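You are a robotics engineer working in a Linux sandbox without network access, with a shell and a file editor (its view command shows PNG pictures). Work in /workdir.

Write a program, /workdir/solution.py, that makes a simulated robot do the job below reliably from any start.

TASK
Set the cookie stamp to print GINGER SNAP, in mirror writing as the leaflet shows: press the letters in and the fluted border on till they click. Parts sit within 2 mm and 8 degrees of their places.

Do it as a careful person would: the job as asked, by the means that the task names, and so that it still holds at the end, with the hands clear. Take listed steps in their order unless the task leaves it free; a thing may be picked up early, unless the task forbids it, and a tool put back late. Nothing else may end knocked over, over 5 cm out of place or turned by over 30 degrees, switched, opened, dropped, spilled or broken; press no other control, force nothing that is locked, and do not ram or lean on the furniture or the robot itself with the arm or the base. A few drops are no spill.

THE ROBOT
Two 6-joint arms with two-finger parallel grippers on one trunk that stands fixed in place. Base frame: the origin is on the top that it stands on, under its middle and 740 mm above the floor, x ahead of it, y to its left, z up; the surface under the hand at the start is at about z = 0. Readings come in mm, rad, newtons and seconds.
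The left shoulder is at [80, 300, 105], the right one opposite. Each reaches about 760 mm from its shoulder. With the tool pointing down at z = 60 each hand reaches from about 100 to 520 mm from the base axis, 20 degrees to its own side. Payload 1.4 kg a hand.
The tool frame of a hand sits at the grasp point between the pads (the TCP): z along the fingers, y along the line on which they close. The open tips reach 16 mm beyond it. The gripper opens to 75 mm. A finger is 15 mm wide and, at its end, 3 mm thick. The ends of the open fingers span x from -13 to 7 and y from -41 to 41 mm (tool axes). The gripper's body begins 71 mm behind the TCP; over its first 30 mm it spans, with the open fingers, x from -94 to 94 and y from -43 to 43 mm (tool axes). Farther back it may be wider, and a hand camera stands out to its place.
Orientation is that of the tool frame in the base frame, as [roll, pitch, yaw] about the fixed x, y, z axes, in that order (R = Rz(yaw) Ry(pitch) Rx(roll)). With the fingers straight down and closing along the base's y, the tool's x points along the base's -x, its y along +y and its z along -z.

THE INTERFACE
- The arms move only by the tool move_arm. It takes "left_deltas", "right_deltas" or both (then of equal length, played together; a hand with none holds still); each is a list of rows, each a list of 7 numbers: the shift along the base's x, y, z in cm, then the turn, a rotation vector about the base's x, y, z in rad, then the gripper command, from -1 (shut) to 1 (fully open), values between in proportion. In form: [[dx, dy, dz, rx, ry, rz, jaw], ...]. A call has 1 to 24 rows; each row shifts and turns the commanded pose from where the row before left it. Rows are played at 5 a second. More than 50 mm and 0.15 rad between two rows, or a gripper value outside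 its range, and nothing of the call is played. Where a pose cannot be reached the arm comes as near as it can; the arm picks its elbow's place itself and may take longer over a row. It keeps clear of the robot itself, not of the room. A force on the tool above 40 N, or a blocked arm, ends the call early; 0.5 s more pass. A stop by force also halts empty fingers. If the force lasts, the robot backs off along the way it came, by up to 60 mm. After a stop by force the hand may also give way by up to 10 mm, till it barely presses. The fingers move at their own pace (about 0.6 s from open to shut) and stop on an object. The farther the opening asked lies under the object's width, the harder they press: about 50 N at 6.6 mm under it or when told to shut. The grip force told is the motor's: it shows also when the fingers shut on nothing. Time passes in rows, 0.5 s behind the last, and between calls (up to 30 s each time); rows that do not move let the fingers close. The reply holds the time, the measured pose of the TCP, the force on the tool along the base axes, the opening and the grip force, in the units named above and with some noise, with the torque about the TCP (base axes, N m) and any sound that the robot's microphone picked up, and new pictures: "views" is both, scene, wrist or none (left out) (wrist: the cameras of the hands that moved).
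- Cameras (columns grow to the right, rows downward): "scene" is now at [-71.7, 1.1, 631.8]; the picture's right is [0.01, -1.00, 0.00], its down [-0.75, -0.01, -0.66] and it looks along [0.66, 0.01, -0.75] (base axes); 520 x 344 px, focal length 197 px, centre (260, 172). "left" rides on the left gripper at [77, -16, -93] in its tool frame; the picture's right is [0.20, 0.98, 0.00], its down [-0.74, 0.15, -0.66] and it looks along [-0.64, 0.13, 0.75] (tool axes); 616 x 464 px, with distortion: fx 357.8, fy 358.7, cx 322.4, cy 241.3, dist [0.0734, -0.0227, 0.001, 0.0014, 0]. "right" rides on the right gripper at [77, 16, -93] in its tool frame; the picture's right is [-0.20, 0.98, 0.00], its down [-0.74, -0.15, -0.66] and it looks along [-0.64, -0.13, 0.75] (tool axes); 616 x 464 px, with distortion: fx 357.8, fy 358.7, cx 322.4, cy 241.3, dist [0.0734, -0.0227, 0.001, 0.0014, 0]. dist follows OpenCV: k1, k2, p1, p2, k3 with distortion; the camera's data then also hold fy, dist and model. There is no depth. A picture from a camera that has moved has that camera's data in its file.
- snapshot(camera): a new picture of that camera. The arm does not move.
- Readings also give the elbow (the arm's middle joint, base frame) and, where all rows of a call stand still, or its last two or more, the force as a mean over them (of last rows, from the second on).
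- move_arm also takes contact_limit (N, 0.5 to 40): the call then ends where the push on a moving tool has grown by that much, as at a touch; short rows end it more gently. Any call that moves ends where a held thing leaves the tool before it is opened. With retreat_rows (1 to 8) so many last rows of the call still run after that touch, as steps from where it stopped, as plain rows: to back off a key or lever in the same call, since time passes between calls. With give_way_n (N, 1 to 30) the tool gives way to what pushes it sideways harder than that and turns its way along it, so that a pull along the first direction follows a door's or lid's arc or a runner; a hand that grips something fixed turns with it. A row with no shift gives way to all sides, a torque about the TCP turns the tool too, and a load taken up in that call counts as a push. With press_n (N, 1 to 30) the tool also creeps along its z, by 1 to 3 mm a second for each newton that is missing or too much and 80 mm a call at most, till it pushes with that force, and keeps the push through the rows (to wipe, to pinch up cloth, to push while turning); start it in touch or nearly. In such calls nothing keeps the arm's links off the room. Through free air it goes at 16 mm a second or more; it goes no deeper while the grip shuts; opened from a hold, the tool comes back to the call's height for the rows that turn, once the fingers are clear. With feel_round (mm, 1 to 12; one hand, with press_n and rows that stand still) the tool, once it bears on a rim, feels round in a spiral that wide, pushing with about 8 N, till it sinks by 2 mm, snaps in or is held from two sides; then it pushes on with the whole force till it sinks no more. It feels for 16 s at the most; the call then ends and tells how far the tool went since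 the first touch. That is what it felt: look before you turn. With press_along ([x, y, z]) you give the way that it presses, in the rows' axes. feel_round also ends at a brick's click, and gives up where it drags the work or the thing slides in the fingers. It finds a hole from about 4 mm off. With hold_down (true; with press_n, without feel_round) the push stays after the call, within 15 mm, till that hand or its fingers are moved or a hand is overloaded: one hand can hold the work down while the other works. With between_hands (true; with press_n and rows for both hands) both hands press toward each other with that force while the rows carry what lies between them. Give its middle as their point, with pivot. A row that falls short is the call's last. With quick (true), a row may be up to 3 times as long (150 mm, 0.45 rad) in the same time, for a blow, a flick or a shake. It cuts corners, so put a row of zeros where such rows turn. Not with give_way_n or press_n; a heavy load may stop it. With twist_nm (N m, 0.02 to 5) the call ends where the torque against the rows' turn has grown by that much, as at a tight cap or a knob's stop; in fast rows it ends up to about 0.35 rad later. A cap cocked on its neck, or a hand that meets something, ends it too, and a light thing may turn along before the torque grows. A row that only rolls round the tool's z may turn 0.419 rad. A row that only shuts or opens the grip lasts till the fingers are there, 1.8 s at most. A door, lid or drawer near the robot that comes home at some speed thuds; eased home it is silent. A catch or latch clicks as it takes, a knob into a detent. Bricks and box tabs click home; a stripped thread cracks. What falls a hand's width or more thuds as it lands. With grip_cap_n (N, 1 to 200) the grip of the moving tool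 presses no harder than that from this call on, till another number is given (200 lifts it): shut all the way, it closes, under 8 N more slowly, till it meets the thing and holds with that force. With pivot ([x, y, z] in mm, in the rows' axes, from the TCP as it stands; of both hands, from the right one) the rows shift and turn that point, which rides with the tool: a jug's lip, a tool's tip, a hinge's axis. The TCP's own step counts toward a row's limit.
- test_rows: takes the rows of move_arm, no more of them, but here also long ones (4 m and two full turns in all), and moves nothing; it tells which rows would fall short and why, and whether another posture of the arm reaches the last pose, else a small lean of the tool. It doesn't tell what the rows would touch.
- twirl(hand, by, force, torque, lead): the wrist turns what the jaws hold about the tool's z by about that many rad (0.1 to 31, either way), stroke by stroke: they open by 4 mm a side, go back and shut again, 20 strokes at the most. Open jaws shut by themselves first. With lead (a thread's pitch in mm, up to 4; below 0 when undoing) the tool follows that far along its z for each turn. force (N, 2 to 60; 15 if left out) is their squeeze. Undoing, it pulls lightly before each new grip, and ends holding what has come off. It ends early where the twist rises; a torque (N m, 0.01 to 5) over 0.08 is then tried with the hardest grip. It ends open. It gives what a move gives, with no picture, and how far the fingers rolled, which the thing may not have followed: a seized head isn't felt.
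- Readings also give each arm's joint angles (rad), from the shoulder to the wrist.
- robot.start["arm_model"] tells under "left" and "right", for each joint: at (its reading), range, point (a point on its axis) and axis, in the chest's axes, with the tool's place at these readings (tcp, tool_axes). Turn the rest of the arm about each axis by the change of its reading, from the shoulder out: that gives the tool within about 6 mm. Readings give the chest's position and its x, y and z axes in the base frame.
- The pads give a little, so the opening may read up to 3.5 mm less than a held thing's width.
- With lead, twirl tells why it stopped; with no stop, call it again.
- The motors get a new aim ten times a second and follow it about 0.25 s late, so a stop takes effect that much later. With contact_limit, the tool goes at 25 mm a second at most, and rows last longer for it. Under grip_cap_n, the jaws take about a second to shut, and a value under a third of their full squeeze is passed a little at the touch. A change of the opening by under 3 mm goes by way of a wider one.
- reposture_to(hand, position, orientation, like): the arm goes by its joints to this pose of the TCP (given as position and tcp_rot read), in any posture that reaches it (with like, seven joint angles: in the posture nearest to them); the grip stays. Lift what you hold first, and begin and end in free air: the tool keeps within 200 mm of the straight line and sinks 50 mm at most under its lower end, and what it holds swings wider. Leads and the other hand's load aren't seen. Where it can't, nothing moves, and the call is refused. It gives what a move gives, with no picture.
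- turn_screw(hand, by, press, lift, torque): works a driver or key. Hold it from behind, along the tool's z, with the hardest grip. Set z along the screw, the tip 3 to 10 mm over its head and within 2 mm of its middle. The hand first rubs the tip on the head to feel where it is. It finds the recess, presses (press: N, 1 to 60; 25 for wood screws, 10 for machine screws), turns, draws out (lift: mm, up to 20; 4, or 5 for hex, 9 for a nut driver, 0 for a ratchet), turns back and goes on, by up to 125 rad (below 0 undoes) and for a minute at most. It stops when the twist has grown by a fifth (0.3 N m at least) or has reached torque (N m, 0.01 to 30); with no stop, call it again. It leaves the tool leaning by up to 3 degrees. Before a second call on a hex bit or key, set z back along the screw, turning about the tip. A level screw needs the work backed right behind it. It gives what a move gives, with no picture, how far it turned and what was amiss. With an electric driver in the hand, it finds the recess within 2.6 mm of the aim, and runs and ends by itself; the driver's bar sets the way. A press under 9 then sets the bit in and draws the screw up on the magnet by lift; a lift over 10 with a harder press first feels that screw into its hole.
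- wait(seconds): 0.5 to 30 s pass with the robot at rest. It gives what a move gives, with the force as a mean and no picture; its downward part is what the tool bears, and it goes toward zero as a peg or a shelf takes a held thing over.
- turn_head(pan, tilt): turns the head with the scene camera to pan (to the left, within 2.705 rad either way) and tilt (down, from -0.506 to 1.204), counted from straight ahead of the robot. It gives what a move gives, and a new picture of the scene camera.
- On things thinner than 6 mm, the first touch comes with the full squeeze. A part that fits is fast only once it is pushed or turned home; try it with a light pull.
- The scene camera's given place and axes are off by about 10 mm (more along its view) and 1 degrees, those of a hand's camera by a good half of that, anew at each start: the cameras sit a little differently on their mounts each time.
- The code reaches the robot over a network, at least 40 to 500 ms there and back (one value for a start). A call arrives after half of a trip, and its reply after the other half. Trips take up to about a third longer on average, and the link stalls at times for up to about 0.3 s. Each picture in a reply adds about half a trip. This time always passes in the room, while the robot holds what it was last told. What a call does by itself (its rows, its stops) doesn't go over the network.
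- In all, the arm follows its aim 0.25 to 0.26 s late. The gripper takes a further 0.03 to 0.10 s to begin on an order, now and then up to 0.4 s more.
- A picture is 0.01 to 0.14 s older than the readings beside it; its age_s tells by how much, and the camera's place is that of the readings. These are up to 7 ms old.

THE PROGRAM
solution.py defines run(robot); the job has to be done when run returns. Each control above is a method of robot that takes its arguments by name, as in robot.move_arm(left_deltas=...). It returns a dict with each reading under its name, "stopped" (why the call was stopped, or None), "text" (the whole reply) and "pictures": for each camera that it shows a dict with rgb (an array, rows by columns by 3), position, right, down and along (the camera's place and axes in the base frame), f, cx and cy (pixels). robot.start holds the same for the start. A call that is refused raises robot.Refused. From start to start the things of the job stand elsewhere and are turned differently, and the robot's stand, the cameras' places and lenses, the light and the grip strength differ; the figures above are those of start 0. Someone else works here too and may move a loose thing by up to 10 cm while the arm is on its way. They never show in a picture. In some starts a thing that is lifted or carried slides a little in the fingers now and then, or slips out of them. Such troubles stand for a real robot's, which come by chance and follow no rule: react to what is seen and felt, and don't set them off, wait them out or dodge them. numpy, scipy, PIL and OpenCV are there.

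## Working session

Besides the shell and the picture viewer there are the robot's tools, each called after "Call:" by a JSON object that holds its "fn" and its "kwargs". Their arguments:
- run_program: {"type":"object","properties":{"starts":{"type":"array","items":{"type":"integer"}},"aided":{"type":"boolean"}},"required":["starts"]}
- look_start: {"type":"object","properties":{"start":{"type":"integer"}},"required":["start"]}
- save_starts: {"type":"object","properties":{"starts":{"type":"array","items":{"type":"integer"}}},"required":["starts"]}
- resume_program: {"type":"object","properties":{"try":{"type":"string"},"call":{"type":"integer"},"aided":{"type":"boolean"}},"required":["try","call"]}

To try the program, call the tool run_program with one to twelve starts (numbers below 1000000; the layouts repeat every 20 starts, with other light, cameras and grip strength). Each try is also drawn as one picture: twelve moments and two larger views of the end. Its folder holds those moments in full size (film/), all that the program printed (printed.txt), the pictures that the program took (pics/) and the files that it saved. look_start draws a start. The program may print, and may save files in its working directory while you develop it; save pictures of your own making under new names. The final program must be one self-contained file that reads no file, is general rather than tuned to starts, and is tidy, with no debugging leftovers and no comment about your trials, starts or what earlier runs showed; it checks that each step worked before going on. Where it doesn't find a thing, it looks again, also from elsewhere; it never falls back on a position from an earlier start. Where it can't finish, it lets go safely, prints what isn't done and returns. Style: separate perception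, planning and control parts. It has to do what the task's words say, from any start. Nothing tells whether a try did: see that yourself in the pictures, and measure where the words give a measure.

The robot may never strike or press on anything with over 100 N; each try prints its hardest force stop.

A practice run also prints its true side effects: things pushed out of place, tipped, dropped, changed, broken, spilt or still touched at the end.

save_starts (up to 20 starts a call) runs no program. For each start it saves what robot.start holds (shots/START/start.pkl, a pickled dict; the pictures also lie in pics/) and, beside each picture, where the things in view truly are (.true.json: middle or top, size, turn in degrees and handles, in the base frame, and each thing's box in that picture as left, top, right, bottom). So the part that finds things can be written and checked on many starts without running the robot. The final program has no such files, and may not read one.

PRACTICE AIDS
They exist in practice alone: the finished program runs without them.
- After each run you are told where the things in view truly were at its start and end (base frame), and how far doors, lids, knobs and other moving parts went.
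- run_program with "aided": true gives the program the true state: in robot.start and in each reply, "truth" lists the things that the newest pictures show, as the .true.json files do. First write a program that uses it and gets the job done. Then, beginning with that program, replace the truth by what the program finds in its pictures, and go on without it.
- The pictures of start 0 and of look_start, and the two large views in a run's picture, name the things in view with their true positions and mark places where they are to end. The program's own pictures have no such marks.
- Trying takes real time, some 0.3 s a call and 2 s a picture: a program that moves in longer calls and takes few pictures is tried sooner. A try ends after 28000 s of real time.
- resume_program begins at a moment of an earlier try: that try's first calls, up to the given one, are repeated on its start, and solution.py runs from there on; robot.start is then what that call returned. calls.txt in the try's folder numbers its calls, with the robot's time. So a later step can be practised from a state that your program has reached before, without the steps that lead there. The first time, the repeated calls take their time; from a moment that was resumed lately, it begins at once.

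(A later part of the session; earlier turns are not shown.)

```bash
cd /workdir; cat src/e_world.py
```

```text
BORDER_NAME, TIPPED = 'border', '?'
CELLS = TABLE[4::8, 4::8].reshape(-1, 3)


def view_quality(rays):
    """How well a letter can be read along rays from the camera."""
    distance = norm(rays, axis=-1)
    return np.clip((430 - distance) / 130, 0, 1) * np.clip((-rays[..., 2] / distance - .4) / .25, 0, 1)


def ways_round(name):
    return spin(Z, [0, 180] if name == BORDER_NAME or name in SAME_UPSIDE_DOWN + TIPPED else [0])


class Part:
    """A loose letter or the border. A letter that does not stand upright has no name yet."""

    def __init__(self, name, matrix):
        self.name, self.pose, self.seen, self.evidence = name, matrix, None, 0

    @property
    def shape(self):
        return BORDER if self.name == BORDER_NAME else LETTER

    @property
    def edges(self):
        return {BORDER_NAME: border_edges, TIPPED: tipped_edges}.get(self.name) or GLYPHS[self.name].edges

    @property
    def middle(self):
        return apply(self.pose, MIDDLE)

    def solids(self):
        return [placed(solid, self.pose) for solid in (WALLS if self.name == BORDER_NAME else [LETTER.solid])]

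    def update(self, matrix, picture):
        """Takes a new sighting; a part that looks the same both ways keeps its way round."""
        self.pose = min(matrix @ ways_round(self.name), key=lambda turned: apart(turned, self.pose)[1])
        self.seen = picture

    def take(self, reading, weight, picture):
        """Counts a reading for or against the letter's name and turn."""
        agrees = reading.name == self.name and any(
            apart(turned, self.pose)[1] < 40 for turned in reading.fit.pose @ ways_round(self.name))
        self.evidence = min(self.evidence + (weight if agrees else -weight), 1.5)
        if agrees or self.evidence < 0:
            self.name, self.evidence = reading.name, abs(self.evidence)
            self.update(reading.fit.pose, picture)


class World:
    """What is known of the table, brought up to date by every picture."""

    def __init__(self, leaflet, stamp, sides):
        self.leaflet, self.leaflet_doubt, self.stamp, self.stamp_seen = leaflet, 30, stamp, None
        self.parts, self.filled, self.framed = [], set(), False
        self.clicks, self.suspects = 0, Counter()
        self.sides, self.bare = sides, np.zeros(TABLE.shape[:2], np.float32)
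        self.on_table = (np.abs(CELLS[:, 1] - (sides[0] - sides[1]) / 2) < sum(sides) / 2 - 70) & (CELLS[:, 0] > 70)
        self.interest = 1.0 * self.on_table * (np.hypot(CELLS[:, 0] - 60, np.abs(CELLS[:, 1]) - 300) < 580)

    def named(self, name):
        return [part for part in self.parts if part.name == name]

    def letters(self):
        return [part for part in self.parts if part.name != BORDER_NAME]

    def leaflet_solid(self):
        return placed(LEAFLET_SOLID, self.leaflet)

    def room(self):
        """What may stand beyond the table's sides and behind the leaflet."""
        back = apply(self.leaflet, 195 * X)[0]
        return [np.array([plane]) for plane in ((0, -1, 0, self.sides[0] - 30), (0, 1, 0, self.sides[1] - 30), (-1, 0, 0, back))]

    def stamp_solids(self):
        return [placed(solid, self.stamp) for solid in (FOOT, PLATE.solid)]

    def in_sockets(self, solid, but=None):
        return [placed(solid, self.stamp @ SEATS[socket]) for socket in self.filled - {but}]

    def walls(self):
        borders = [Part(BORDER_NAME, self.stamp @ BORDER_SEAT)] if self.framed else self.named(BORDER_NAME)
        return [solid for border in borders for solid in border.solids()]

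    def solids(self, but=None):
        loose = [solid for part in self.parts if part is not but for solid in part.solids()]
        return [self.leaflet_solid(), *self.stamp_solids(), *self.in_sockets(LETTER.solid), *loose,
                *(self.walls() if self.framed else ())]

    def wonder_about(self, place, radius, weight):
        self.interest += weight * self.on_table * np.exp(-.5 * (norm(CELLS[:, :2] - place[:2], axis=1) / radius) ** 2)

    def forget(self, part):
        if part in self.parts:
            self.parts.remove(part)
        self.wonder_about(part.middle, 70, 2)

    def missing(self):
        return [name for socket, name in enumerate(TEXT) if socket not in self.filled]

    def doubtful(self):
        """The letters that have not been read for sure, or of which there seem to be too many."""
        return [part for part in self.letters() if part.name != TIPPED and (
            part.evidence < .3 or len(self.named(part.name)) > self.missing().count(part.name))]

    def owed(self):
        """How many of the seated parts have yet to click."""
        return len(self.filled) + self.framed - self.clicks

    def hear(self, sounds, place):
        """Counts the clicks. After a pop, what is seated near the place has likely come loose."""
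        self.clicks += min(sounds.count('snap') - sounds.count('pop'), 1)
        if 'pop' in sounds:
            local = apply(inv(self.stamp), place)
            for socket in self.filled:
                self.suspects[socket] += .03 + np.exp(-(norm((SEATS[socket][:3, 3] - local)[:2]) / 22) ** 2)
            self.suspects[BORDER_NAME] += .3 * self.framed

    def seat(self, key):
        """Notes that a socket's letter, or the border, is in its seat, whether it has clicked or not."""
        if key == BORDER_NAME:
            self.framed = True
        else:
            self.filled.add(key)
        self.suspects[key] += .8

    def unseat(self, key):
        if key == BORDER_NAME:
            self.framed = False
            self.parts.append(Part(BORDER_NAME, self.stamp @ BORDER_SEAT))
        self.filled.discard(key)
        del self.suspects[key]
        self.wonder_about(self.stamp[:3, 3], 70, 3)

    def observe(self, picture, held=None):
        self.observe_leaflet(picture)
        self.observe_stamp(picture)
        if not self.framed and not (held and held.name == BORDER_NAME):
            self.observe_border(picture)
        self.observe_table(picture)
        if len(self.filled) < len(TEXT):
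            self.observe_letters(picture)

    def observe_leaflet(self, picture):
        found, match = find_leaflet(picture, self.leaflet, (30, 6, 4, 2), (4, 2, 1, 1))
        if match < .8:
            found, match = find_leaflet(picture, self.leaflet, (120, 15, 12, 6), (12, 4, 4, 2))
        if match > .85:
            self.leaflet, self.leaflet_doubt = found, 0

    def observe_stamp(self, picture):
        fit = find_stamp(picture, self.stamp, self.filled, [self.leaflet_solid(), *self.walls()])
        in_place = (np.array(apart(fit.pose, self.stamp)) < (8, 3)).all()
        if fit.share > (.55 if in_place else .78) and fit.count > 85 and lean(fit.pose) < 5:
            self.stamp, self.stamp_seen = fit.pose, picture

    def observe_border(self, picture):
        known = next(iter(self.named(BORDER_NAME)), None)
        fixed = [self.leaflet_solid(), *self.stamp_solids(), *self.in_sockets(LETTER.solid)]
        fit = find_border(picture, known and known.pose, fixed)
        if fit.share > .68 and fit.count > (90 if known and apart(fit.pose, known.pose)[0] < 10 else 140):
            if not known:
                known = Part(BORDER_NAME, fit.pose)
                self.parts.append(known)
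            known.update(fit.pose, picture)

    def observe_table(self, picture):
        """Marks where bare wood shows, and loses interest in what has been seen."""
        solids, signs = self.solids(), CELLS + SIGN
        near = np.clip((430 - norm(TABLE - picture.eye, axis=-1)) / 150, 0, 1)
        weight = .7 * near * picture.from_above(picture.open_to(0, solids), 0)
        self.bare += weight * ((picture.from_above(picture.warmth, 0) > .17) - self.bare)
        seen = .4 * picture.sees(signs) + .55 * picture.sees(signs, solids)
        self.interest *= 1 - view_quality(signs - picture.eye) * seen

    def observe_letters(self, picture):
        """Reads every red spot, follows the known letters, and takes a closer look at what is left over."""
        walls = self.walls()
        solids = [*self.stamp_solids(), *self.in_sockets(LETTER.solid), *walls]
        free = (picture.open_to(LETTER_HEIGHT, [self.leaflet_solid()])
                * picture.open_to(0, walls + self.in_sockets(SIGN_SOLID), 3))
        spots = peaks(picture.from_above(picture.red * free, LETTER_HEIGHT), 20, .04) + Z * LETTER_HEIGHT
        near = spots[norm(spots - picture.eye, axis=1) < 420][:14]
        unread = [spot for spot in near if not self.read_spot(picture, spot, solids)]
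        for part in self.letters():
            if part.seen is not picture and picture.distance(part.middle) < 300:
                self.follow(picture, part, free, spots, solids)
        for spot in unread:
            self.puzzle_over(picture, spot, free, solids)

    def levels_under(self, picture, spot):
        """The heights at which a letter with its red at a spot may stand."""
        over_stamp = apply(inv(self.stamp), picture.on_level(picture.pixels(spot), STAMP_HEIGHT + 18))
        if (np.abs(over_stamp[:2]) > (60, 90)).any():
            return [2]
        return [2, STAMP_HEIGHT, STAMP_HEIGHT - 9] if self.stamp_seen is picture or not self.filled else []

    def read_spot(self, picture, spot, solids):
        readings = sorted((reading for level in self.levels_under(picture, spot)
                           for reading in read_letter(picture, picture.pixels(spot), level, solids)),
                          key=lambda reading: -reading.score)
        if not readings or not readings[0].sound:
            return False
        best, found = readings[0], Part(readings[0].name, readings[0].fit.pose)
        for socket, seat in enumerate(SEATS):
            if TEXT[socket] == best.name and any((np.array(apart(found.pose, way)) < (5, 10)).all()
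                                                 for way in self.stamp @ seat @ ways_round(best.name)):
                if socket not in self.filled:
                    self.seat(socket)
                return True
        lead = best.score - max([other.score for other in readings if other.name != best.name], default=0)
        weight = .01 + min(lead / .12, 1) * max(view_quality(found.middle - picture.eye), .1)
        part = next((part for part in self.letters() if norm(part.middle - found.middle) < 18), found)
        if part is found:
            self.parts.append(part)
        part.take(best, weight, picture)
        return True

    def follow(self, picture, part, free, spots, solids):
        """Finds a known letter again, or forgets it where its place is seen empty."""
        if not picture.sees(part.middle[None]).all():
            return
        if part.name == TIPPED:
            fit = follow_tipped(picture, free, part.pose, solids)
        else:
            reading = read_again(picture, part.name, part.pose, solids)
            fit = reading.fit if reading.score > 1 and reading.fit.share > .5 and reading.fit.count > 30 else None
        if fit:
            return part.update(fit.pose, picture)
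        around = part.middle + grid([-14, 14], [-14, 14], [12])
        in_view = picture.sample(free, picture.pixels(around)).all() and picture.sees(around, self.solids(part)).all()
        if in_view and not (norm(spots - part.middle, axis=1) < 35).any():
            self.forget(part)

    def puzzle_over(self, picture, spot, free, solids):
        """Takes an unread red spot for a tipped letter, or for a place to look at again."""
        pixel, levels = picture.pixels(spot), self.levels_under(picture, spot)[:2]
        if not pale_beside(picture, spot) or any(
                norm(picture.pixels(apply(part.pose, SIGN)) - pixel) < (18 if part.seen is picture else 32) * picture.scale(spot)
                for part in self.letters() if part.seen is picture or part.name != TIPPED):
            return
        if view_quality(spot - picture.eye) > .6 and picture.sees(spot + grid([-12, 12], [-12, 12], [0])).all():
            fits = [fit for level in levels if (fit := find_tipped(picture, free, pixel, level, solids))]
            if fits:
                found = Part(TIPPED, max(fits, key=lambda fit: fit.merit).pose)
                near = [part for part in self.letters() if norm(part.middle - found.middle) < 22]
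                if not any(part.seen is picture for part in near):
                    self.parts = [part for part in self.parts if part not in near] + [found]
                    found.seen = picture
                return
        self.wonder_about(spot, 15, 6 * bool(levels))

    def check_socket(self, picture, socket):
        """How high (mm) the right letter stands over its seat: inf where it is not there, None where it is unclear."""
        name, seat = TEXT[socket], self.stamp @ SEATS[socket]
        solids = [*self.in_sockets(UNDER_SIGN, socket), *self.stamp_solids(), *self.walls()]
        poses = seat @ shift(0, 0, np.arange(0, 11.))
        start = poses[picture.rate(GLYPHS[name].edges, seat, poses, solids, .7).argmax()]
        fit = picture.fit(GLYPHS[name].edges, start, (.3, .3, 3, 1, 1, 1.5), 1.5, solids)
        reading, offset = Reading(name, fit, *likeness(picture, name, fit.pose, solids)), untwist(inv(seat) @ fit.pose)
        if self.stamp_seen is not picture or reading.in_view < .8:
            return None
        if reading.match > .7 and reading.score > 1 and norm(offset[:2]) < 2:
            return offset[2]
        return np.inf if reading.score < .8 else None

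    def check_border(self, picture):
        """How high (mm) the border's highest corner stands over its seat, or None where that is unclear."""
        seat, solids = self.stamp @ BORDER_SEAT, [*self.stamp_solids(), *self.in_sockets(LETTER.solid)]
        fit = picture.fit(border_edges, seat, (.4, .4, 4, 3, 3, .4), 5, solids)
        if self.stamp_seen is not picture or fit.share < .6 or fit.count < 120:
            return None
        return (apply(inv(seat) @ fit.pose, BORDER.corners) - BORDER.corners)[:, 2].max()
```

```bash
cd /workdir; cat src/f_planning.py
```

```text
# ======================================================================================
# Planning
# ======================================================================================

JOINTS = [0, 1, 3, 4, 5, 6]


class Trouble(Exception):
    """A step did not work; the job looks again and plans anew."""


def from_segment(points, start, end):
    run = end - start
    part = np.clip(((points - start) * run).sum(-1) / (run * run).sum(-1), 0, 1)
    return norm(points - start - part[..., None] * run, axis=-1)


class ArmModel:
    """An arm's kinematics, with the errors of its readings and its camera's place on the hand."""

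    def __init__(self, start, side):
        model, chest = start['arm_model'][side], np.array(start['chest position'])
        self.side, self.at, self.range = side, np.array(model['at'])[JOINTS], np.array(model['range'])[JOINTS]
        self.point, self.axis = np.array(model['point'])[JOINTS] + chest, unit(np.array(model['axis'])[JOINTS])
        self.home = pose(model['tcp'] + chest, Rotation.from_matrix(np.transpose(model['tool_axes'])).as_matrix())
        self.offsets, self.stand = np.zeros(6), np.eye(4)
        point, axis = self.point, self.axis
        wrist = point[4] + axis[4] * np.linalg.lstsq(np.c_[axis[4], -axis[5]], point[5] - point[4], rcond=None)[0][0]
        links = np.diff([*point[:4], wrist], axis=0)
        links -= np.outer(links @ axis[1], axis[1])
        self.wrist, self.shoulder, self.links = apply(inv(self.home), wrist), norm(links[0, :2]), norm(links[1:], axis=1)
        self.sign = np.sign(np.diag(self.angles(self.forward(self.at + .01 * np.eye(6))) - self.angles(self.home)))
        self.zero = self.at - self.sign * self.angles(self.home)
        self.mount = self.given_mount = inv(read_pose(start, side)) @ camera_pose(start['pictures'][side])

    def chain(self, joints, count):
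        matrix = np.eye(4)
        for i in range(count):
            turn = spin(self.axis[i], np.degrees(joints[..., i] - self.at[i]))
            turn[..., :3, 3] = self.point[i] - turn[..., :3, :3] @ self.point[i]
            matrix = matrix @ turn
        return matrix

    def forward(self, joints):
        """The tool's pose as the robot reads it."""
        return self.chain(joints, 6) @ self.home

    def angles(self, tools):
        """The arm's angles in closed form: a turning plane with three links, then two turns of the wrist."""
        x, y, z = np.moveaxis(tools[..., :3, 3] + tools[..., :3, :3] @ self.wrist - [*self.point[0, :2], self.point[1, 2]], -1, 0)
        azimuth = np.arctan2(y, x)
        local = spin(Z, -np.degrees(azimuth)) @ tools
        pitch, aside = np.arctan2(local[..., 0, 2], -local[..., 2, 2]), np.arcsin(np.clip(local[..., 1, 2], -1, 1))
        ahead = local[..., 0, :3] * np.cos(pitch)[..., None] + local[..., 2, :3] * np.sin(pitch)[..., None]
        upper, lower, hand = self.links
        out, up = np.hypot(x, y) - self.shoulder - hand * np.sin(pitch), z + hand * np.cos(pitch)
        bend = np.arccos(np.clip((out ** 2 + up ** 2 - upper ** 2 - lower ** 2) / (2 * upper * lower), -1, 1))
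        rise = np.arctan2(up, out) + np.arctan2(lower * np.sin(bend), upper + lower * np.cos(bend))
        return np.stack([azimuth, rise, bend, pitch - rise + bend, aside, np.arctan2(ahead[..., 1], -ahead[..., 0])], -1)

    def inverse(self, tools):
        return self.zero + self.sign * self.angles(tools)

    def tool(self, joints):
        """The tool's true pose."""
        return self.stand @ self.forward(joints + self.offsets)

    def joints(self, tools):
        return self.inverse(inv(self.stand) @ tools) - self.offsets

    def margin(self, joints):
        """How far (rad) the joints are from their limits and the elbow from being straight."""
        room = np.minimum(joints - self.range[:, 0], self.range[:, 1] - joints).min(-1)
        return np.minimum(room, (joints[..., 2] - self.zero[2] - max(-self.offsets[2], 0)) * .5 - .12)

    def within_reach(self, tool):
        """The joints for a pose in free air; at the end of the arm's reach the fingers point outward a little."""
        tip = apply(tool, TIP * Z)
        axis = unit(np.cross(tip - self.point[0], Z))
        joints = self.joints(pose(tip) @ spin(axis, np.arange(0, 20.)) @ pose(-tip) @ tool)
        return joints[(np.minimum(self.margin(joints), .04) - 1e-3 * np.arange(20)).argmax()]

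    def wrist_gap(self, joints, solids):
        """How far (mm) the wrist stays from solids."""
        points = apply(self.chain(joints, 4), self.point[3:5])
        return np.min([gap(solid, points).min(-1) for solid in solids], 0) - 50

    def self_gap(self, joints):
        """How far (mm) the hand is from where the robot stops it for its own body's sake."""
        points = apply(self.forward(joints), np.r_[grid([-94, 0], [-45, 45], [-71, -100]), [(0, 0, 15), (90, 0, -90), (70, 0, -120)]])
        shoulder, elbow = apply(self.chain(joints, 1), self.point[1:2]), apply(self.chain(joints, 2), self.point[2:3])
        upper_arm = from_segment(points, shoulder, elbow) - np.repeat([92, 80], [8, 3])
        column = from_segment(points, self.point[0] * [1, 1, 0], self.point[0] * [1, 1, 0] + 110 * Z) - 80
        pole = norm(points[..., :2] + [30, 0], axis=-1) - 125
        return np.min([upper_arm, column, pole], (0, -1))

    def calibrate(self, joints, stamps, guess):
        """Fits the readings' errors to poses of the stamp in the camera's frame. Returns the stamp and each miss."""
        def misses(values):
            self.offsets, self.stand = values[:6], twist(values[6:12])
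            stamp = levelled(guess, STAMP_HEIGHT) @ shift(*values[12:14], 0) @ spin(Z, values[14])
            return stamp, untwist(inv(stamp) @ self.tool(joints) @ self.mount @ stamps) / np.repeat([1, .007], 3)

        spread = np.repeat([.05, 5, .01, 200], [6, 3, 3, 3])
        best = least_squares(lambda v: np.r_[misses(v)[1].ravel(), v / spread], np.zeros(15), x_scale=spread, loss='soft_l1')
        stamp, errors = misses(best.x)
        return stamp, norm(errors, axis=1)


def read_pose(reading, side):
    return pose(reading[side + '_position'], Rotation.from_euler('xyz', reading[side + '_tcp_rot']).as_matrix())


def raised(matrix, height):
    return shift(0, 0, height) @ matrix


def clearance(tools, points, solids, floor=0.):
    """How far points on the tool stay from solids and over a floor, for each pose (up to 40 mm)."""
    gaps = np.empty(len(tools))
    for first in range(0, len(tools), 500):
        places = apply(tools[first:first + 500], points).astype(np.float32)
        least, middle = np.minimum(places[..., 2].min(1) - floor, 40), places.mean(1)
        radius = norm(points - points.mean(0), axis=1).max()
        for solid in solids:
            near = gap(solid, middle) < radius + 40
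            least[near] = np.minimum(least[near], gap(solid.astype(np.float32), places[near]).min(1))
        gaps[first:first + 500] = least
    return gaps


def opening_for(part):
    return 18.0 if part.name == BORDER_NAME else 34.0


def grips_for(name):
    """The poses of the tool, in a part's frame, in which it may be gripped."""
    if name == BORDER_NAME:
        x, side, turn, tilt = grid([-10, 10], [-1, 1], [0, 180], steps(20, 10)).T
        tips = shift(x, side * WALL_MIDDLE[1], BORDER_HEIGHT - 11) @ spin(Z, turn)
    elif name == TIPPED:
        turn, tilt = grid([0, 90, 180, 270], np.arange(-180, 180, 6)).T
        return pose(MIDDLE) @ spin(Z, turn) @ spin(Y, -tilt) @ DOWN @ shift(0, 0, -TIP - 1)
    else:
        turn, tilt = grid([0, 90, 180, 270], steps(35, 5)).T
        tips = spin(Z, turn) @ shift(tilt / 6 - 1.5, 0, 15 + .08 * np.abs(tilt))
    return tips @ spin(Y, -tilt) @ DOWN @ shift(0, 0, -TIP)


def squared(grip, planned):
    """A grip as it is once the fingers have shut and turned the part to face them."""
    axis = planned[:3, 1]
    result = pose(grip[:3, 3], twist(np.r_[0, 0, 0, np.cross(grip[:3, 1], axis)])[:3, :3] @ grip[:3, :3])
    return pose(axis * (axis @ apply(planned, TIP * Z) - axis @ apply(result, TIP * Z))) @ result


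def tool_tilt(tools):
    """Degrees between the fingers and straight down."""
    return 180 - lean(tools)


Pick = namedtuple('Pick', 'cost arm part grip')
Put = namedtuple('Put', 'cost pose seat')


class Planner:
    """Chooses views, grips, places to put things and ways between them."""

    FLOOR, STOPOVER, HOPELESS = 32., 8., 100.

    def __init__(self, world, arms):
        self.world, self.arms, self.failures = world, arms, []
        self.parking, self.parked = {}, {}
        for arm in arms:
            self.choose_parking(arm)

    def choose_parking(self, arm):
        """A posture out to the arm's own side, as far as there is room, and a box round the arm there."""
        azimuths = np.arange(35, -15, -5) * np.sign(arm.point[0, 1])
        tools, room = shift(*arm.point[0, :2], 0) @ spin(Z, azimuths) @ shift(220, 0, 160) @ DOWN, self.world.room()
        spare = np.minimum(clearance(tools, PALM, room), arm.wrist_gap(arm.joints(tools), room))
        tool = tools[np.minimum(spare, 20).argmax()]
        points = np.r_[apply(tool, PALM), arm.point[0] + grid([-110, 45], [-45, 45], [0])][:, :2]
        self.parking[arm], self.parked[arm] = arm.joints(tool), box((*points.min(0) - 10, 0), (*points.max(0) + 10, 500))

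    def obstacles(self, arm, but=None):
        leaflet = self.world.leaflet_solid() - [0, 0, 0, self.world.leaflet_doubt]
        others = [self.parked[other] for other in self.arms if other is not arm]
        return [leaflet, *self.world.solids(but)[1:], *self.world.room(), *others]

    def effort(self, arm, tools, opening, solids):
        """The cost of working at tool poses: near limits, near things, or where it went wrong before."""
        flat = tools.reshape(-1, 4, 4)
        cost, joints = np.full(len(flat), np.inf), arm.joints(flat)
        margin = np.minimum(arm.margin(joints), arm.margin(arm.joints(raised(flat, 22))) + .02)
        able = (margin > .02) & (tool_tilt(flat) < 42)
        own, room = arm.self_gap(joints[able]), clearance(flat[able], hand_points(opening), solids)
        room = np.minimum(room, arm.wrist_gap(joints[able], self.world.room()))
        cost[able] = (16 * np.maximum(.22 - margin[able], 0) + .2 * np.maximum(12 - own, 0) + .4 * np.maximum(7 - room, 0)
                      + 3 * np.maximum(2 - room, 0) + np.where((own < -38) | (room < -2), np.inf, 0)
                      + (tool_tilt(flat[able]) / 22) ** 2)
        for other, tool in self.failures:
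            if other is arm:
                cost += 3 * (norm(flat[:, :3, 3] - tool[:3, 3], axis=1) < 25) * (norm(flat[:, :3, :3] - tool[:3, :3], axis=(1, 2)) < .3)
        return cost.reshape(tools.shape[:-2])

    def seating(self, arm, part, grips, seats):
        """For each grip, the cost of setting the part into the best of its seats, and which that is."""
        if not len(seats):
            return np.full(len(grips), np.inf), np.zeros(len(grips), int)
        tools = (levelled(self.world.stamp, STAMP_HEIGHT) @ seats)[:, None] @ grips
        cost = self.effort(arm, tools, opening_for(part), self.obstacles(arm, part))
        outward = np.degrees(np.arcsin(-grips[:, 2, 0]))
        usable = (np.abs(grips[:, 1, 1]) > .97) & (tool_tilt(grips) < 38)
        if part.name != BORDER_NAME:
            usable &= apply(grips, FINGER[[0, 4]])[..., 2].min(1) > SOCKET_DEPTH + .5
        return np.where(usable, cost.min(0) + .12 * np.maximum(8 - outward, 0), np.inf), cost.argmin(0)

    def rests(self, part):
        """Level poses on bare table, clear of everything else."""
        half = part.shape.corners[-1, :2] + (4 if part.name == BORDER_NAME else 10)
        outline = np.vstack([rectangle(half * size, 8, 7) for size in (.6, 1)])
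        x, y, turn = grid(np.arange(130, 490, 20), steps(340, 20), np.arange(0, 360, 30)).T
        rests = shift(x, y, 0) @ spin(Z, turn)
        cells = np.round((apply(rests, outline)[..., :2] - TABLE[0, 0, :2]) / CELL).astype(int)
        bare = cv2.erode(self.world.bare, np.ones((5, 5)))[cells[..., 0], cells[..., 1]].min(1)
        room = clearance(rests, outline, self.world.solids(part) + self.world.room(), -40)
        fitness = np.minimum(room, 25) - 60 * np.maximum(.5 - bare, 0) - np.abs(y) / 60
        spots = []
        while len(spots) < 20 and fitness.max() > -10:
            here = norm(rests[:, :2, 3] - rests[fitness.argmax(), :2, 3], axis=1)
            spots.append(np.flatnonzero((here < 1) & (fitness > fitness.max() - 10)))
            fitness[here < 45] = -np.inf
        spots = np.concatenate(spots or [np.zeros(0, int)])
        return rests[spots], .15 * np.maximum(20 - room[spots], 0) + 12 * np.maximum(.5 - bare[spots], 0)

    def onward(self, part, rests, seats):
        """The cost of the next step from poses on the table: to seat the part or, lying, to right it."""
        cost, upright = np.full(len(rests), self.HOPELESS), lean(rests[0]) < 1
        grips = grips_for(('I' if part.name == TIPPED else part.name) if upright else TIPPED)
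        for arm in self.arms:
            if upright and len(seats):
                later = self.seating(arm, part, grips, seats)[0]
            else:
                later = np.where(tool_tilt(grips) < (1 if upright else 56), 0, np.inf)
            later[tool_tilt(rests[0] @ grips) > 38] = np.inf
            for index in np.argsort(later)[:min(6, np.isfinite(later).sum())]:
                now = self.effort(arm, rests @ grips[index], opening_for(part), self.obstacles(arm, part))
                cost = np.minimum(cost, now + later[index])
        return cost + (0 if upright else self.STOPOVER)

    def stopovers(self, part, seats):
        """A function that gives the best way to put the part on the table from a grip."""
        rests, crowding = self.rests(part)
        faces = [np.eye(4)] + [spin(axis, turn) for axis in (X, Y) for turn in (90, -90) if part.name != BORDER_NAME]

        def grounded(turned):
            return raised(turned, -apply(turned, part.shape.corners)[:, 2].min()) if lean(turned) > 1 else turned

        @lru_cache
        def onward(face):
            return self.onward(part, rests @ grounded(faces[face]), seats)

        def best(arm, grip):
            puts = [Put(np.inf, None, None)]
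            for index, face in enumerate(faces if len(rests) else ()):
                tool = face @ grip
                excess = max(tool_tilt(tool) - 33, 0)
                if excess < 23 and abs(tool[2, 1]) < .3:
                    poses = rests @ grounded(spin(unit(np.cross(Z, tool[:3, 2]) + 1e-9), excess) @ face)
                    cost = self.effort(arm, poses @ grip, opening_for(part), self.obstacles(arm, part))
                    cost += onward(index) + crowding + self.STOPOVER + (excess / 12) ** 2
                    puts.append(Put(cost.min(), poses[cost.argmin()], None))
            return min(puts, key=lambda put: put.cost)

        return best

    def choose_pick(self, part, seats):
        """The arm and the grip with which a part gets to its seat most easily."""
        grips, options = grips_for(part.name), []
        for arm in self.arms:
            cost = self.effort(arm, part.pose @ grips, opening_for(part), self.obstacles(arm, part))
            cost[np.abs((part.pose @ grips)[:, 2, 1]) > .5] = np.inf
            seating = self.seating(arm, part, grips, seats)[0]
            options += [(cost[i], seating[i], arm, grips[i]) for i in np.flatnonzero(np.isfinite(cost))]
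        picks = [Pick(cost + seating, arm, part, grip) for cost, seating, arm, grip in options]
        best, stopover = min(picks, key=lambda pick: pick.cost, default=Pick(np.inf, None, part, None)), None
        for cost, _, arm, grip in sorted(options, key=lambda option: option[0]):
            if cost + self.STOPOVER < best.cost:
                stopover = stopover or self.stopovers(part, seats)
                best = min(best, Pick(cost + stopover(arm, grip).cost, arm, part, grip), key=lambda pick: pick.cost)
        return best

    def choose_put(self, arm, part, grip, seats):
        """Where a held part goes: into a seat if it can, else onto the table for a new grip."""
        (cost,), (index,) = self.seating(arm, part, grip[None], seats)
        puts = [Put(cost - 3, None, seats[index])] if np.isfinite(cost) else []
        if cost > self.STOPOVER:
            puts.append(self.stopovers(part, seats)(arm, grip))
        return min(puts, key=lambda put: put.cost)

    def choose_press(self, target, opening):
        """The arm, and the tool's pose in a target's frame, to press on it with the fingers closing along its y."""
        turn, tilt = grid([0, 180] if opening else [0, 90, 180, 270], steps(30, 10)).T
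        poses = spin(Z, turn) @ spin(Y, -tilt) @ DOWN
        tips = apply(poses, FINGER[[0, 4]] * [1, 0, 1])
        lowest = np.exp(-tips[..., 2:]) / np.exp(-tips[..., 2:]).sum(1, keepdims=True)
        poses = pose(-(tips * lowest).sum(1)) @ poses
        costs = np.array([self.effort(arm, raised(target @ poses, 10), opening, self.obstacles(arm))
                          for arm in self.arms]) + turn % 180 / 90
        if not np.isfinite(costs.min()):
            raise Trouble('the place to press is out of reach')
        arm, index = np.unravel_index(costs.argmin(), costs.shape)
        return self.arms[arm], poses[index]

    def safety(self, arm, joints, points):
        """How much room (mm) the hand has in postures that it passes through."""
        room = clearance(arm.tool(joints), points, self.obstacles(arm), self.FLOOR)
        wrist = arm.wrist_gap(joints, self.world.room())
        return np.min([room, wrist, arm.self_gap(joints) + 15, 400 * arm.margin(joints) + 15], 0)

    def choose_view(self, views, gains, now, points, room):
        """The safe view with the most gain for the way there, and that gain."""
        gains = gains * .4 ** views.uses / (1 + .4 * np.abs(views.joints - now).max(1))
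        gains *= np.clip(self.safety(views.arm, views.joints, points) - room, 0, 1)
        return gains.argmax(), gains.max()

    def route(self, arm, start, goal, points):
        """Postures that lead to a goal with room all the way, if need be over higher and nearer ones."""
        def eased(joints, up, back):
            tool = arm.tool(joints)
            return arm.joints(pose(up * Z - back * unit((tool[:3, 3] - arm.point[0]) * [1, 1, 0])) @ tool)

        ways = [[goal]]
        for up, back in ((30, 0), (30, 50), (0, -50), (70, 0), (70, 70), (70, -70), (30, 120), (120, 140), (130, -60)):
            first, last = eased(start, up, back), eased(goal, up, back)
            ways += [[eased((start + goal) / 2, up, back), goal], [first, goal], [last, goal], [first, last, goal]]
        ends = np.minimum(self.safety(arm, np.array([start, goal]), points) - 1, 18)
        best, most = None, -6
        for way in ways:
            path = np.vstack([np.linspace(a, b, 3 + int(np.abs(b - a).max() / .04)) for a, b in zip([start] + way, way)])
            places = arm.tool(path)[:, :3, 3]
            needed = np.min([end + .1 * norm(places - place, axis=1) for end, place in zip(ends, places[[0, -1]])], 0)
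            spare = (self.safety(arm, path, points) - np.minimum(needed, 18)).min()
            if spare >= 0:
                return way
            if spare > most:
                best, most = way, spare
        if best is None:
            raise Trouble('no free way')
        return best


class Views:
    """Postures from which a hand's camera looks down on the table."""

    def __init__(self, arm, shot):
        self.arm, self.lens = arm, Picture(shot, arm.mount, hand_solids(JAW_OPEN))
        rows, columns = self.lens.valid.shape
        flat = (grid(range(rows), range(columns))[:, ::-1] - self.lens.centre) / self.lens.focal
        seen = self.lens.sees(apply(arm.mount, 300 * np.c_[flat, np.ones(len(flat))])).reshape(rows, columns)
        self.mask = cv2.erode(seen.astype(np.float32), np.ones((31, 31)))
        azimuth, radius, height, turn, tilt, aside = np.random.default_rng(0).uniform(
            (-110, 130, 80, -115, -45, -25), (110, 540, 210, 115, 20, 25), (9000, 6)).T
        tools = (shift(*arm.point[0, :2], 0) @ spin(Z, azimuth) @ shift(radius, 0, height)
                 @ spin(Z, turn) @ spin(Y, -tilt) @ spin(X, aside) @ DOWN)
        joints = arm.joints(tools)
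        self.joints = joints[(arm.margin(joints) > .12) & (arm.self_gap(joints) > 20) & (tools[:, 0, 3] > 60)]
        self.uses = np.zeros(len(self.joints))

    def showing(self, points):
        """For each posture and point, whether the point is in the picture."""
        return self.lens.sample(self.mask, self.lens.pixels(apply(inv(self.arm.tool(self.joints)), points)))

    def quality(self, points):
        """For each posture and point, how well the camera sees it, and from how far."""
        rays = points - (self.arm.tool(self.joints) @ self.arm.mount)[:, None, :3, 3]
        return view_quality(rays) * self.showing(points), norm(rays, axis=-1)

    def of_whole(self, points):
        """For each posture, how good a close view of all of some points it gives."""
        quality, distance = self.quality(points)
        return quality.mean(1) ** 3 * np.clip(1.6 - distance.mean(1) / 300, 0, 1)

    def of_cells(self, interest):
        """For each posture, how much of what is of interest on the table it shows."""
        near = norm(CELLS - self.arm.point[0], axis=1) < 680
        cells = np.argsort(-interest * near)[:1200]
        return sum(self.quality(CELLS[some] + SIGN)[0] @ interest[some] for some in np.array_split(cells, 8))
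```

```bash
cd /workdir; sed -n 1,290p src/g_control.py
```

```text
# ======================================================================================
# Control
# ======================================================================================

HOVER, STILL = 44.0, [0.0] * 6
BACKLASH = np.array([0, 4.3, 1.3, 8.1, 9.4, 9.9]) / 1000
Shot = namedtuple('Shot', 'data joints width')


class Arm:
    """Moves one arm. Its joints lag and stick, so every move starts from the latest reading."""

    def __init__(self, robot, side, listener):
        self.robot, self.side, self.listener = robot, side, listener
        self.model, self.opening, self.slack = ArmModel(robot.start, side), JAW_OPEN, np.zeros(6)
        self.take(robot.start)

    @property
    def tool(self):
        return self.model.tool(self.joints)

    def take(self, reply):
        self.joints = self.model.inverse(read_pose(reply, self.side))
        self.width, self.force = reply[self.side + '_grip_width'], np.array(reply[self.side + '_contact_force'])
        self.stopped = bool(reply.get('stopped'))
        if reply.get('heard'):
            self.listener(str(reply['heard']), apply(self.tool, TIP * Z))

    def snapshot(self):
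        data = self.robot.snapshot(camera=self.side)['pictures'][self.side]
        self.joints = self.model.inverse(camera_pose(data) @ inv(self.model.given_mount))
        return Shot(data, self.joints, self.width)

    def picture(self, shot):
        tool = self.model.tool(shot.joints)
        return Picture(shot.data, tool @ self.model.mount, [placed(solid, tool) for solid in hand_solids(round(shot.width))])

    def play(self, rows, **options):
        """Plays rows, as many calls as it takes. Tells whether they ran to their end."""
        rows = [[*map(float, row), 2 * self.opening / JAW_OPEN - 1] for row in rows]
        for first in range(0, len(rows), 24):
            reply = self.robot.move_arm(**{self.side + '_deltas': rows[first:first + 24]}, **options)
            self.take(reply)
            if self.stopped or any('out of reach' in key for key in reply):
                self.slack = np.zeros(6)
                return False
        return True

    def grip(self, opening):
        self.opening = opening
        self.play([STILL] * 2)

    def follow(self, way, pace=42, **options):
        """Goes through postures, by at most pace (mm) a row. A joint that turns back first takes up its backlash."""
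        rows = []
        for start, end in zip([self.joints] + way, way):
            extra = (BACKLASH * np.sign(end - start) - self.slack) * np.minimum(np.abs(end - start) / .005, 1)
            self.slack = np.clip(self.slack + extra + end - start, -BACKLASH, BACKLASH)
            for count in range(1, 200):
                poses = self.model.forward(np.r_[[start], np.linspace(start, end, count + 1)[1:] + extra])
                shifts = np.diff(poses[:, :3, 3], axis=0)
                turns = untwist(poses[1:] @ inv(poses[:-1]))[:, 3:]
                if norm(shifts, axis=1).max() < pace and norm(turns, axis=1).max() < .14:
                    break
            rows += list(np.c_[shifts / 10, turns])
        return self.play(rows + [STILL] * (len(rows) > 2), **options)

    def move(self, tool, **options):
        """A short move near things."""
        joints = self.model.within_reach(tool)
        if self.model.margin(joints) < -.1 or apart(tool, self.tool)[0] > 130:
            raise Trouble('out of reach')
        return self.follow([joints], 14, **options)

    def error(self, tool):
        """How far the fingertips are from a pose: sideways and in height (mm), and in angle (degrees)."""
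        step = apply(tool, TIP * Z) - apply(self.tool, TIP * Z)
        return np.array([norm(step[:2]), abs(step[2]), apart(tool, self.tool)[1]])

    def settle(self, tool, tolerance, guarded=False):
        """Creeps up on a pose. Tells whether nothing stood in the way."""
        before, reachable = self.force, self.model.tool(self.model.within_reach(tool))
        for _ in range(6):
            if (self.error(reachable) < tolerance).all():
                break
            long_way = guarded and self.error(reachable)[:2].max() > 4
            free = self.move(tool, **({'contact_limit': 14} if long_way else {}))
            if not free or norm(self.force - before) > 20:
                return False
        return True

    def lower(self, tool, heights):
        """Comes down over a pose in steps, so that friction keeps its direction. Tells whether the way was free."""
        before = self.force
        for height in heights:
            goal = raised(tool, height)
            aside = (apply(goal, TIP * Z) - apply(self.tool, TIP * Z)) * [1, 1, 0]
            if not self.move(pose(-.2 * aside) @ goal) or norm(self.force - before) > 20:
                return False
        return apply(self.tool, TIP * Z)[2] - apply(goal, TIP * Z)[2] < 6

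    def push(self, force, **options):
        self.play([STILL] * 3, press_n=force, press_along=[0, 0, -1], **options)
        self.slack = np.zeros(6)


# ======================================================================================
# The job
# ======================================================================================

class Job:
    """Works with one arm at a time, the other parked, and looks before and after every step."""

    def __init__(self, robot):
        self.robot, self.arms = robot, {side: Arm(robot, side, self.hear) for side in ('left', 'right')}
        self.arm = self.world = self.planner = self.held = self.grip = self.picture = None
        self.views = {}

    def hear(self, sounds, place):
        if self.world:
            self.world.hear(sounds, place)

    # ---- getting about ----

    def outline(self):
        """The points of the hand and of what it holds."""
        points = hand_points(max(self.arm.opening, self.arm.width))
        return np.r_[points, apply(inv(self.grip), self.held.shape.points[::3, :3])] if self.held else points

    def travel(self, goal):
        """Goes to a posture through free air. Where it meets something, it backs off the way it came."""
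        arm = self.arm
        for _ in range(3):
            start = arm.joints
            arrived = arm.follow(self.planner.route(arm.model, start, goal, self.outline()))
            self.check_hold()
            if arm.stopped:
                back = start - arm.joints
                arm.follow([arm.joints + back * min(.2 / max(np.abs(back).max(), .01), 1)], 20)
                break
            if arrived and np.abs(arm.joints - goal).max() < .15:
                return
        raise Trouble('the arm does not get there')

    def hover(self, tool):
        self.travel(self.arm.model.within_reach(raised(tool, HOVER)))
        return self.look()

    def rise(self):
        """Goes straight up, till the hand and its load are over everything on the table."""
        for _ in range(3):
            tool = self.arm.tool
            beside_stamp = norm((tool - self.world.stamp)[:2, 3]) < 150
            height = (68 if beside_stamp else 54) - apply(tool, self.outline())[:, 2].min()
            if height < 8:
                return
            self.arm.move(raised(tool, height + 2))

    def use(self, side):
        if self.arm and self.arm.side != side:
            self.park()
        self.arm = self.arms[side]

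    def park(self):
        self.rise()
        self.arm.opening = JAW_OPEN
        self.travel(self.planner.parking[self.arm.model])

    # ---- looking ----

    def look(self, may_slide=True):
        self.check_hold()
        picture = self.picture = self.arm.picture(self.arm.snapshot())
        if self.held:
            tool = self.arm.tool
            self.held.pose = tool @ inv(self.grip)
            found = find_held(picture, self.held, tool, may_slide)
            if found is not None:
                self.held.pose, self.held.seen, self.grip = found, picture, inv(found) @ tool
            picture.solids += self.held.solids()
        self.world.observe(picture, self.held)
        return picture

    def go_to_view(self, gains, least=0., sides=None, room=20):
        """Goes to the best view by gains(views), if that is worth it and can be got to."""
        options = []
        for side in sides or ([self.arm.side] if self.held else self.views):
            arm, views = self.arms[side], self.views[side]
            points = self.outline() if self.held else hand_points(JAW_OPEN)
            index, gain = self.planner.choose_view(views, gains(views), arm.joints, points, room)
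            options.append((gain * (1 if arm is self.arm else .4), side, index))
        gain, side, index = max(options)
        if gain <= least:
            return False
        views = self.views[side]
        views.uses[index] += 1
        self.use(side)
        self.rise()
        if not self.held:
            self.arm.opening = JAW_OPEN
        try:
            self.travel(views.joints[index])
        except Trouble:
            views.uses += 5 * (np.abs(views.joints - views.joints[index])[:, :3].max(1) < .25)
            return False
        return True

    def explore(self, least=0., sides=None):
        return self.go_to_view(lambda views: views.of_cells(self.world.interest), least, sides) and self.look()

    def view_stamp(self):
        """A picture that shows the stamp, looked for more and more widely."""
        for attempt in range(8):
            corners = apply(self.world.stamp, PLATE.corners)
            if attempt < 2:
                self.go_to_view(lambda views: views.of_whole(corners))
            else:
                self.world.wonder_about(corners.mean(0), 90, 3)
                self.go_to_view(lambda views: views.of_cells(self.world.interest))
            if self.look() is self.world.stamp_seen:
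                return self.world.stamp_seen
        raise Trouble('the stamp is not to be seen')

    def survey(self):
        """Finds the table's sides, the leaflet and the stamp with the head's camera."""
        def glance(pan, tilt):
            return Picture(self.robot.turn_head(pan=pan, tilt=tilt)['pictures']['scene'])

        sides = find_table_sides([Picture(self.robot.start['pictures']['scene']), glance(.7, .95), glance(-.7, .95)])
        world = World(shift(560, 0, 0), None, sides)
        self.planner = Planner(world, [arm.model for arm in self.arms.values()])
        for arm in self.arms.values():
            arm.follow([self.planner.parking[arm.model]])
        for pan, tilt in ((0, .9), (.3, .8), (-.3, .8), (0, .7)):
            picture = glance(pan, tilt)
            leaflet, match = find_leaflet(picture, world.leaflet, (340, 20, 0), (30, 10, 15, 5), (8, 4, 4, 2))
            stamp = spot_stamp(picture, [placed(LEAFLET_SOLID, leaflet)])
            if match > .55 and stamp is not None:
                world.leaflet, world.stamp, self.world = leaflet, stamp @ spin(Z, 180 * (stamp[0, 0] < 0)), world
                return
        raise Trouble('the stamp and its leaflet are not to be seen')

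    def calibrate(self, side):
        """Learns an arm's errors from views of the stamp in unlike postures."""
        self.use(side)
        arm, world, shot = self.arm, self.world, self.robot.start['pictures'][side]
        given, shots, sightings = arm.model.given_mount, [], []
        arm.model.mount = find_mount([shot], given, self.robot.start[side + '_grip_width'])
        self.views[side] = Views(arm.model, shot)

        def unlike(views):
            distances = [norm(views.joints - joints, axis=1) for joints, _ in sightings[-7:]]
            return views.of_whole(apply(world.stamp, PLATE.corners)) ** .5 * np.min([np.full(len(views.joints), 2), *distances], 0) ** 2

        for _ in range(24):
            self.go_to_view(unlike, sides=[side], room=35)
            shots.append(arm.snapshot())
            picture = arm.picture(shots[-1])
            fit = find_stamp(picture, world.stamp, (), [world.leaflet_solid()], slack=5)
            if fit.share < .85 or fit.count < 150:
                continue
            world.stamp = levelled(fit.pose, STAMP_HEIGHT)
            sightings.append((arm.joints, picture.view @ fit.pose))
            if len(sightings) >= 7:
                arm.model.mount = find_mount([shot.data for shot in shots], given, arm.width)
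                world.stamp, misses = arm.model.calibrate(*map(np.array, zip(*sightings[-7:])), world.stamp)
                if misses.max() < 5:
                    for shot in shots[-7:]:
                        world.observe(arm.picture(shot))
                    return
                arm.model.offsets, arm.model.stand = np.zeros(6), np.eye(4)
        raise Trouble(f'the {side} camera gets no steady view of the stamp')

    def prepare(self):
        self.survey()
        for side in self.arms:
            self.calibrate(side)
            for _ in range(3):
                sheet = apply(self.world.leaflet, LEAFLET_CELLS[200::3])
                if self.world.leaflet_doubt and self.go_to_view(lambda views: views.showing(sheet).mean(1) ** 3, sides=[side]):
                    self.look()
            own = np.sign(self.arm.model.point[0, 1]) * CELLS[:, 1] > -30
            for _ in range(7):
                if len(self.world.parts) <= len(TEXT) and self.go_to_view(lambda views: views.of_cells(self.world.interest * own), 8, [side]):
                    self.look()
        self.world.leaflet_doubt = min(self.world.leaflet_doubt, 8)

    def locate(self, name):
        """The parts that may be the one of that name."""
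        world = self.world
```

```bash
cd /workdir; sed -n 291,560p src/g_control.py
```

```text
        for attempt in range(24):
            parts = world.named(name) or (world.named(TIPPED) if name != BORDER_NAME else [])
            if parts and (attempt > 1 or not set(parts) & set(world.doubtful())):
                return parts
            for part in world.doubtful():
                world.wonder_about(part.middle, 20, 20 if part in parts else 5)
            self.explore()
        return []

    # ---- handling ----

    def check_hold(self):
        if self.held and self.arm.width < (1.2 if self.held.name == BORDER_NAME else 8):
            self.held.pose, lost, self.held = self.arm.tool @ inv(self.grip), self.held, None
            self.world.forget(lost)
            raise Trouble('it slipped out of the fingers')

    def pick_up(self, pick):
        self.use(pick.arm.side)
        arm, part, grip, name = self.arm, pick.part, pick.grip, pick.part.name
        self.rise()
        arm.opening = opening_for(part)
        planned = part.pose
        picture = self.hover(planned @ grip)
        if part.seen is not picture:
            self.planner.failures.append((arm.model, planned @ grip))
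            self.world.forget(part)
            raise Trouble('it is not where it was')
        cost = self.planner.effort(arm.model, part.pose @ grip, arm.opening, self.planner.obstacles(arm.model, part))
        if part.name != name or (np.array(apart(part.pose, planned)) > (14, 20)).any() or not np.isfinite(cost):
            raise Trouble('it lies otherwise than thought')
        self.planner.failures.append((arm.model, part.pose @ grip))
        arm.settle(raised(part.pose @ grip, 20), (2, 4, 2.5))
        free = arm.settle(part.pose @ grip, (1.5, 1.5, 2), guarded=True)
        for _ in range(2):
            self.look()
            if not free or (arm.error(part.pose @ grip) < (2, 1.8, 3)).all():
                break
            free = arm.settle(part.pose @ grip, (1.2, 1.2, 2), guarded=True)
        if (arm.error(part.pose @ grip) > (5, 4.5, 8)).any():
            raise Trouble('the fingers do not get round it')
        arm.grip(0)
        if not (1.2 < arm.width < 6 if name == BORDER_NAME else 12 < arm.width < 23):
            arm.grip(opening_for(part))
            raise Trouble('the grip missed')
        self.planner.failures.pop()
        self.world.parts = [other for other in self.world.parts if other is not part]
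        self.held, self.grip = part, squared(inv(part.pose) @ arm.tool, grip)
        self.rise()
        self.look()

    def let_go(self):
        """Opens the fingers and lifts them off. Returns the part."""
        part, self.held = self.held, None
        part.pose = self.arm.tool @ inv(self.grip)
        self.arm.grip(opening_for(part))
        self.rise()
        return part

    def put_down(self, matrix):
        arm = self.arm
        self.hover(raised(matrix @ self.grip, 10))
        if clearance(matrix[None], self.held.shape.points[:, :3], self.world.solids(), -40)[0] < 4:
            raise Trouble('the place is taken')
        if apply(matrix @ self.grip, hand_points(arm.width))[:, 2].min() < 0:
            raise Trouble('it has slid in the fingers')
        arm.settle(raised(matrix @ self.grip, 14), (4, 4, 3))
        arm.settle(raised(matrix @ self.grip, -.5), (5, 1.5, 5), guarded=True)
        self.check_hold()
        part = self.let_go()
        self.world.parts.append(part)
        if self.look() is not part.seen:
            self.world.forget(part)

    def offset(self, seat):
        """How far the held part is from a seat: sideways and, at its highest corner, above it."""
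        local = inv(self.world.stamp @ seat) @ self.held.pose
        corners = self.held.shape.corners[::2]
        return norm(local[:2, 3]), (apply(local, corners) - corners)[:, 2].max()

    def line_up(self, grip, upper, lower):
        """Brings the tool down close over its pose on the stamp, which grip() gives in the stamp's frame."""
        arm, world = self.arm, self.world
        planned = world.stamp @ grip()
        self.planner.failures.append((arm.model, planned))
        if self.hover(planned) is not world.stamp_seen:
            self.view_stamp()
            raise Trouble('the stamp is not where it was')
        if (np.array(apart(world.stamp @ grip(), planned)) > (14, 10)).any():
            self.planner.failures.pop()
            raise Trouble('the stamp or the part has moved')
        for _ in range(2):
            for heights in (upper, lower):
                if not arm.lower(world.stamp @ grip(), heights):
                    raise Trouble('something is in the way')
                self.look(may_slide=False)
            goal = world.stamp @ grip()
            if arm.error(raised(goal, lower[-1]))[0] > 1.3:
                arm.lower(goal, [lower[-1] - 1.5])
            if (arm.error(raised(goal, lower[-1])) < (2.5, 6, 4)).all():
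                return
            arm.move(raised(arm.tool, upper[0] + 8 - lower[-1]))
        raise Trouble('the hand does not come to rest over the stamp')

    def insert(self, seat, key):
        """Lowers the held part over its seat, feels it in and lets go."""
        arm, world = self.arm, self.world
        self.line_up(lambda: seat @ self.grip, (33, 28), (23, 19, 15))
        clicks = world.clicks
        arm.push(3, feel_round=4)
        for force in (10, None):
            if world.clicks <= clicks:
                self.look(may_slide=False)
                aside, above = self.offset(seat)
                if aside > 2.5 or above > (8.5 if force else 7):
                    raise Trouble('it does not go in')
                if force:
                    arm.push(force)
        self.planner.failures.pop()
        world.seat(key)
        self.let_go()
        self.look()

    def press(self, key, force):
        """Presses with the fingertips on a socket's letter, or on both long walls of the border."""
        if key == BORDER_NAME:
            target, opening = BORDER_SEAT @ shift(0, 0, BORDER_HEIGHT) @ spin(Z, 90), 2 * WALL_MIDDLE[0] - 2.4
        else:
            target, opening = SEATS[key] @ shift(0, 0, LETTER_HEIGHT), 0
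        for _ in range(4):
            try:
                model, grip = self.planner.choose_press(self.world.stamp @ target, opening)
                self.use(model.side)
                self.rise()
                self.arm.opening = opening
                self.line_up(lambda: target @ grip, (31, 22), (15, 10, 6))
                self.planner.failures.pop()
                self.arm.push(force)
                self.rise()
                self.look()
                return
            except Trouble:
                self.rise()

    # ---- the steps ----

    def install(self, name, seat, key):
        """Brings a part of that name to its seat, by way of the table if need be. Tells whether it got there."""
        seats = seat @ ways_round(name)
        self.planner.failures.clear()
        for _ in range(16):
            try:
                if not self.held:
                    parts = self.locate(name)
                    if key in self.world.filled:
                        return True
                    picks = [self.planner.choose_pick(part, seats if part.name == name else ()) for part in parts]
                    if not picks or min(pick.cost for pick in picks) >= Planner.HOPELESS:
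                        return False
                    self.pick_up(min(picks, key=lambda pick: pick.cost))
                fitting = seats if self.held.name == name else ()
                put = self.planner.choose_put(self.arm.model, self.held, self.grip, fitting)
                if put.seat is not None:
                    self.insert(put.seat, key)
                    return True
                self.put_down(put.pose) if put.pose is not None else self.explore()
            except Trouble:
                self.rise()
        self.set_down()
        return False

    def set_down(self):
        """Gets rid of what the hand holds, on the table."""
        for _ in range(4):
            try:
                if self.held:
                    put = self.planner.choose_put(self.arm.model, self.held, self.grip, ())
                    self.put_down(put.pose) if put.pose is not None else self.explore()
            except Trouble:
                self.rise()

    def height(self, measure, good, views):
        """How high a part stands over its seat. A bad finding counts only if a second view bears it out."""
        heights = [measure(self.picture)]
        while True:
            found = [height for height in heights if height is not None]
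            if min(found, default=np.inf) < good or len(found) == 2 or len(heights) >= (4 if found else views):
                return min(found, default=0)
            heights.append(measure(self.view_stamp()))

    def in_seat(self, key, views):
        """Checks by sight that a part is in its seat. If it stands proud it is pressed; if it is not there, that is noted."""
        world = self.world
        measure, good = (world.check_border, 6) if key == BORDER_NAME else (partial(world.check_socket, socket=key), 2)
        for force in (12, 22, None):
            height = self.height(measure, good, views)
            if height < good:
                return True
            if height == np.inf or not force:
                world.unseat(key)
                return False
            self.press(key, force)

    def press_home(self):
        """Presses on the seated parts, the likeliest first and ever harder, till all have clicked."""
        world, presses = self.world, Counter()
        while world.owed() > 0 and sum(presses.values()) < 24 and max(world.suspects.values(), default=0) > .002:
            key = max(world.suspects, key=world.suspects.get)
            world.suspects[key] *= .06
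            if presses[key] or self.in_seat(key, views=4):
                self.press(key, min(12 + 8 * presses[key], 28))
                presses[key] += 1
        if world.owed() <= 0:
            world.suspects.clear()

    def set_letters(self):
        for socket, seat in enumerate(SEATS):
            if socket not in self.world.filled and self.install(TEXT[socket], seat, socket):
                self.in_seat(socket, views=1)
                self.press_home()
        self.view_stamp()
        for socket in sorted(self.world.filled):
            self.in_seat(socket, views=4)
        self.press_home()

    def set_border(self):
        if self.install(BORDER_NAME, BORDER_SEAT, BORDER_NAME):
            self.in_seat(BORDER_NAME, views=3)
            self.press_home()

    def undone(self):
        """What is left to do, in words."""
        world = self.world
        if not world:
            return ['the letters and the border are not set']
        return ([f'the letters {" ".join(world.missing())} are not in their sockets'] * bool(world.missing())
                + ['the border is not on'] * (not world.framed)
                + [f'{world.owed()} of the parts did not click'] * (world.owed() > 0))

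    def work(self):
        self.prepare()
        for _ in range(4):
            try:
                if self.world.missing():
                    self.set_letters()
                if not self.world.missing() and not self.world.framed:
                    self.set_border()
                self.press_home()
            except Trouble:
                self.rise()

    def finish(self):
        """Leaves the hands empty and clear of the work."""
        if self.arm:
            self.set_down()
            self.park()


def run(robot):
    job = Job(robot)
    for step in (job.work, job.finish):
        try:
            step()
        except (Trouble, robot.Refused) as trouble:
            print('Stopped:', trouble)
    print('Not done: ' + '; '.join(job.undone()) + '.' if job.undone() else 'The stamp is set to GINGER SNAP.')
```

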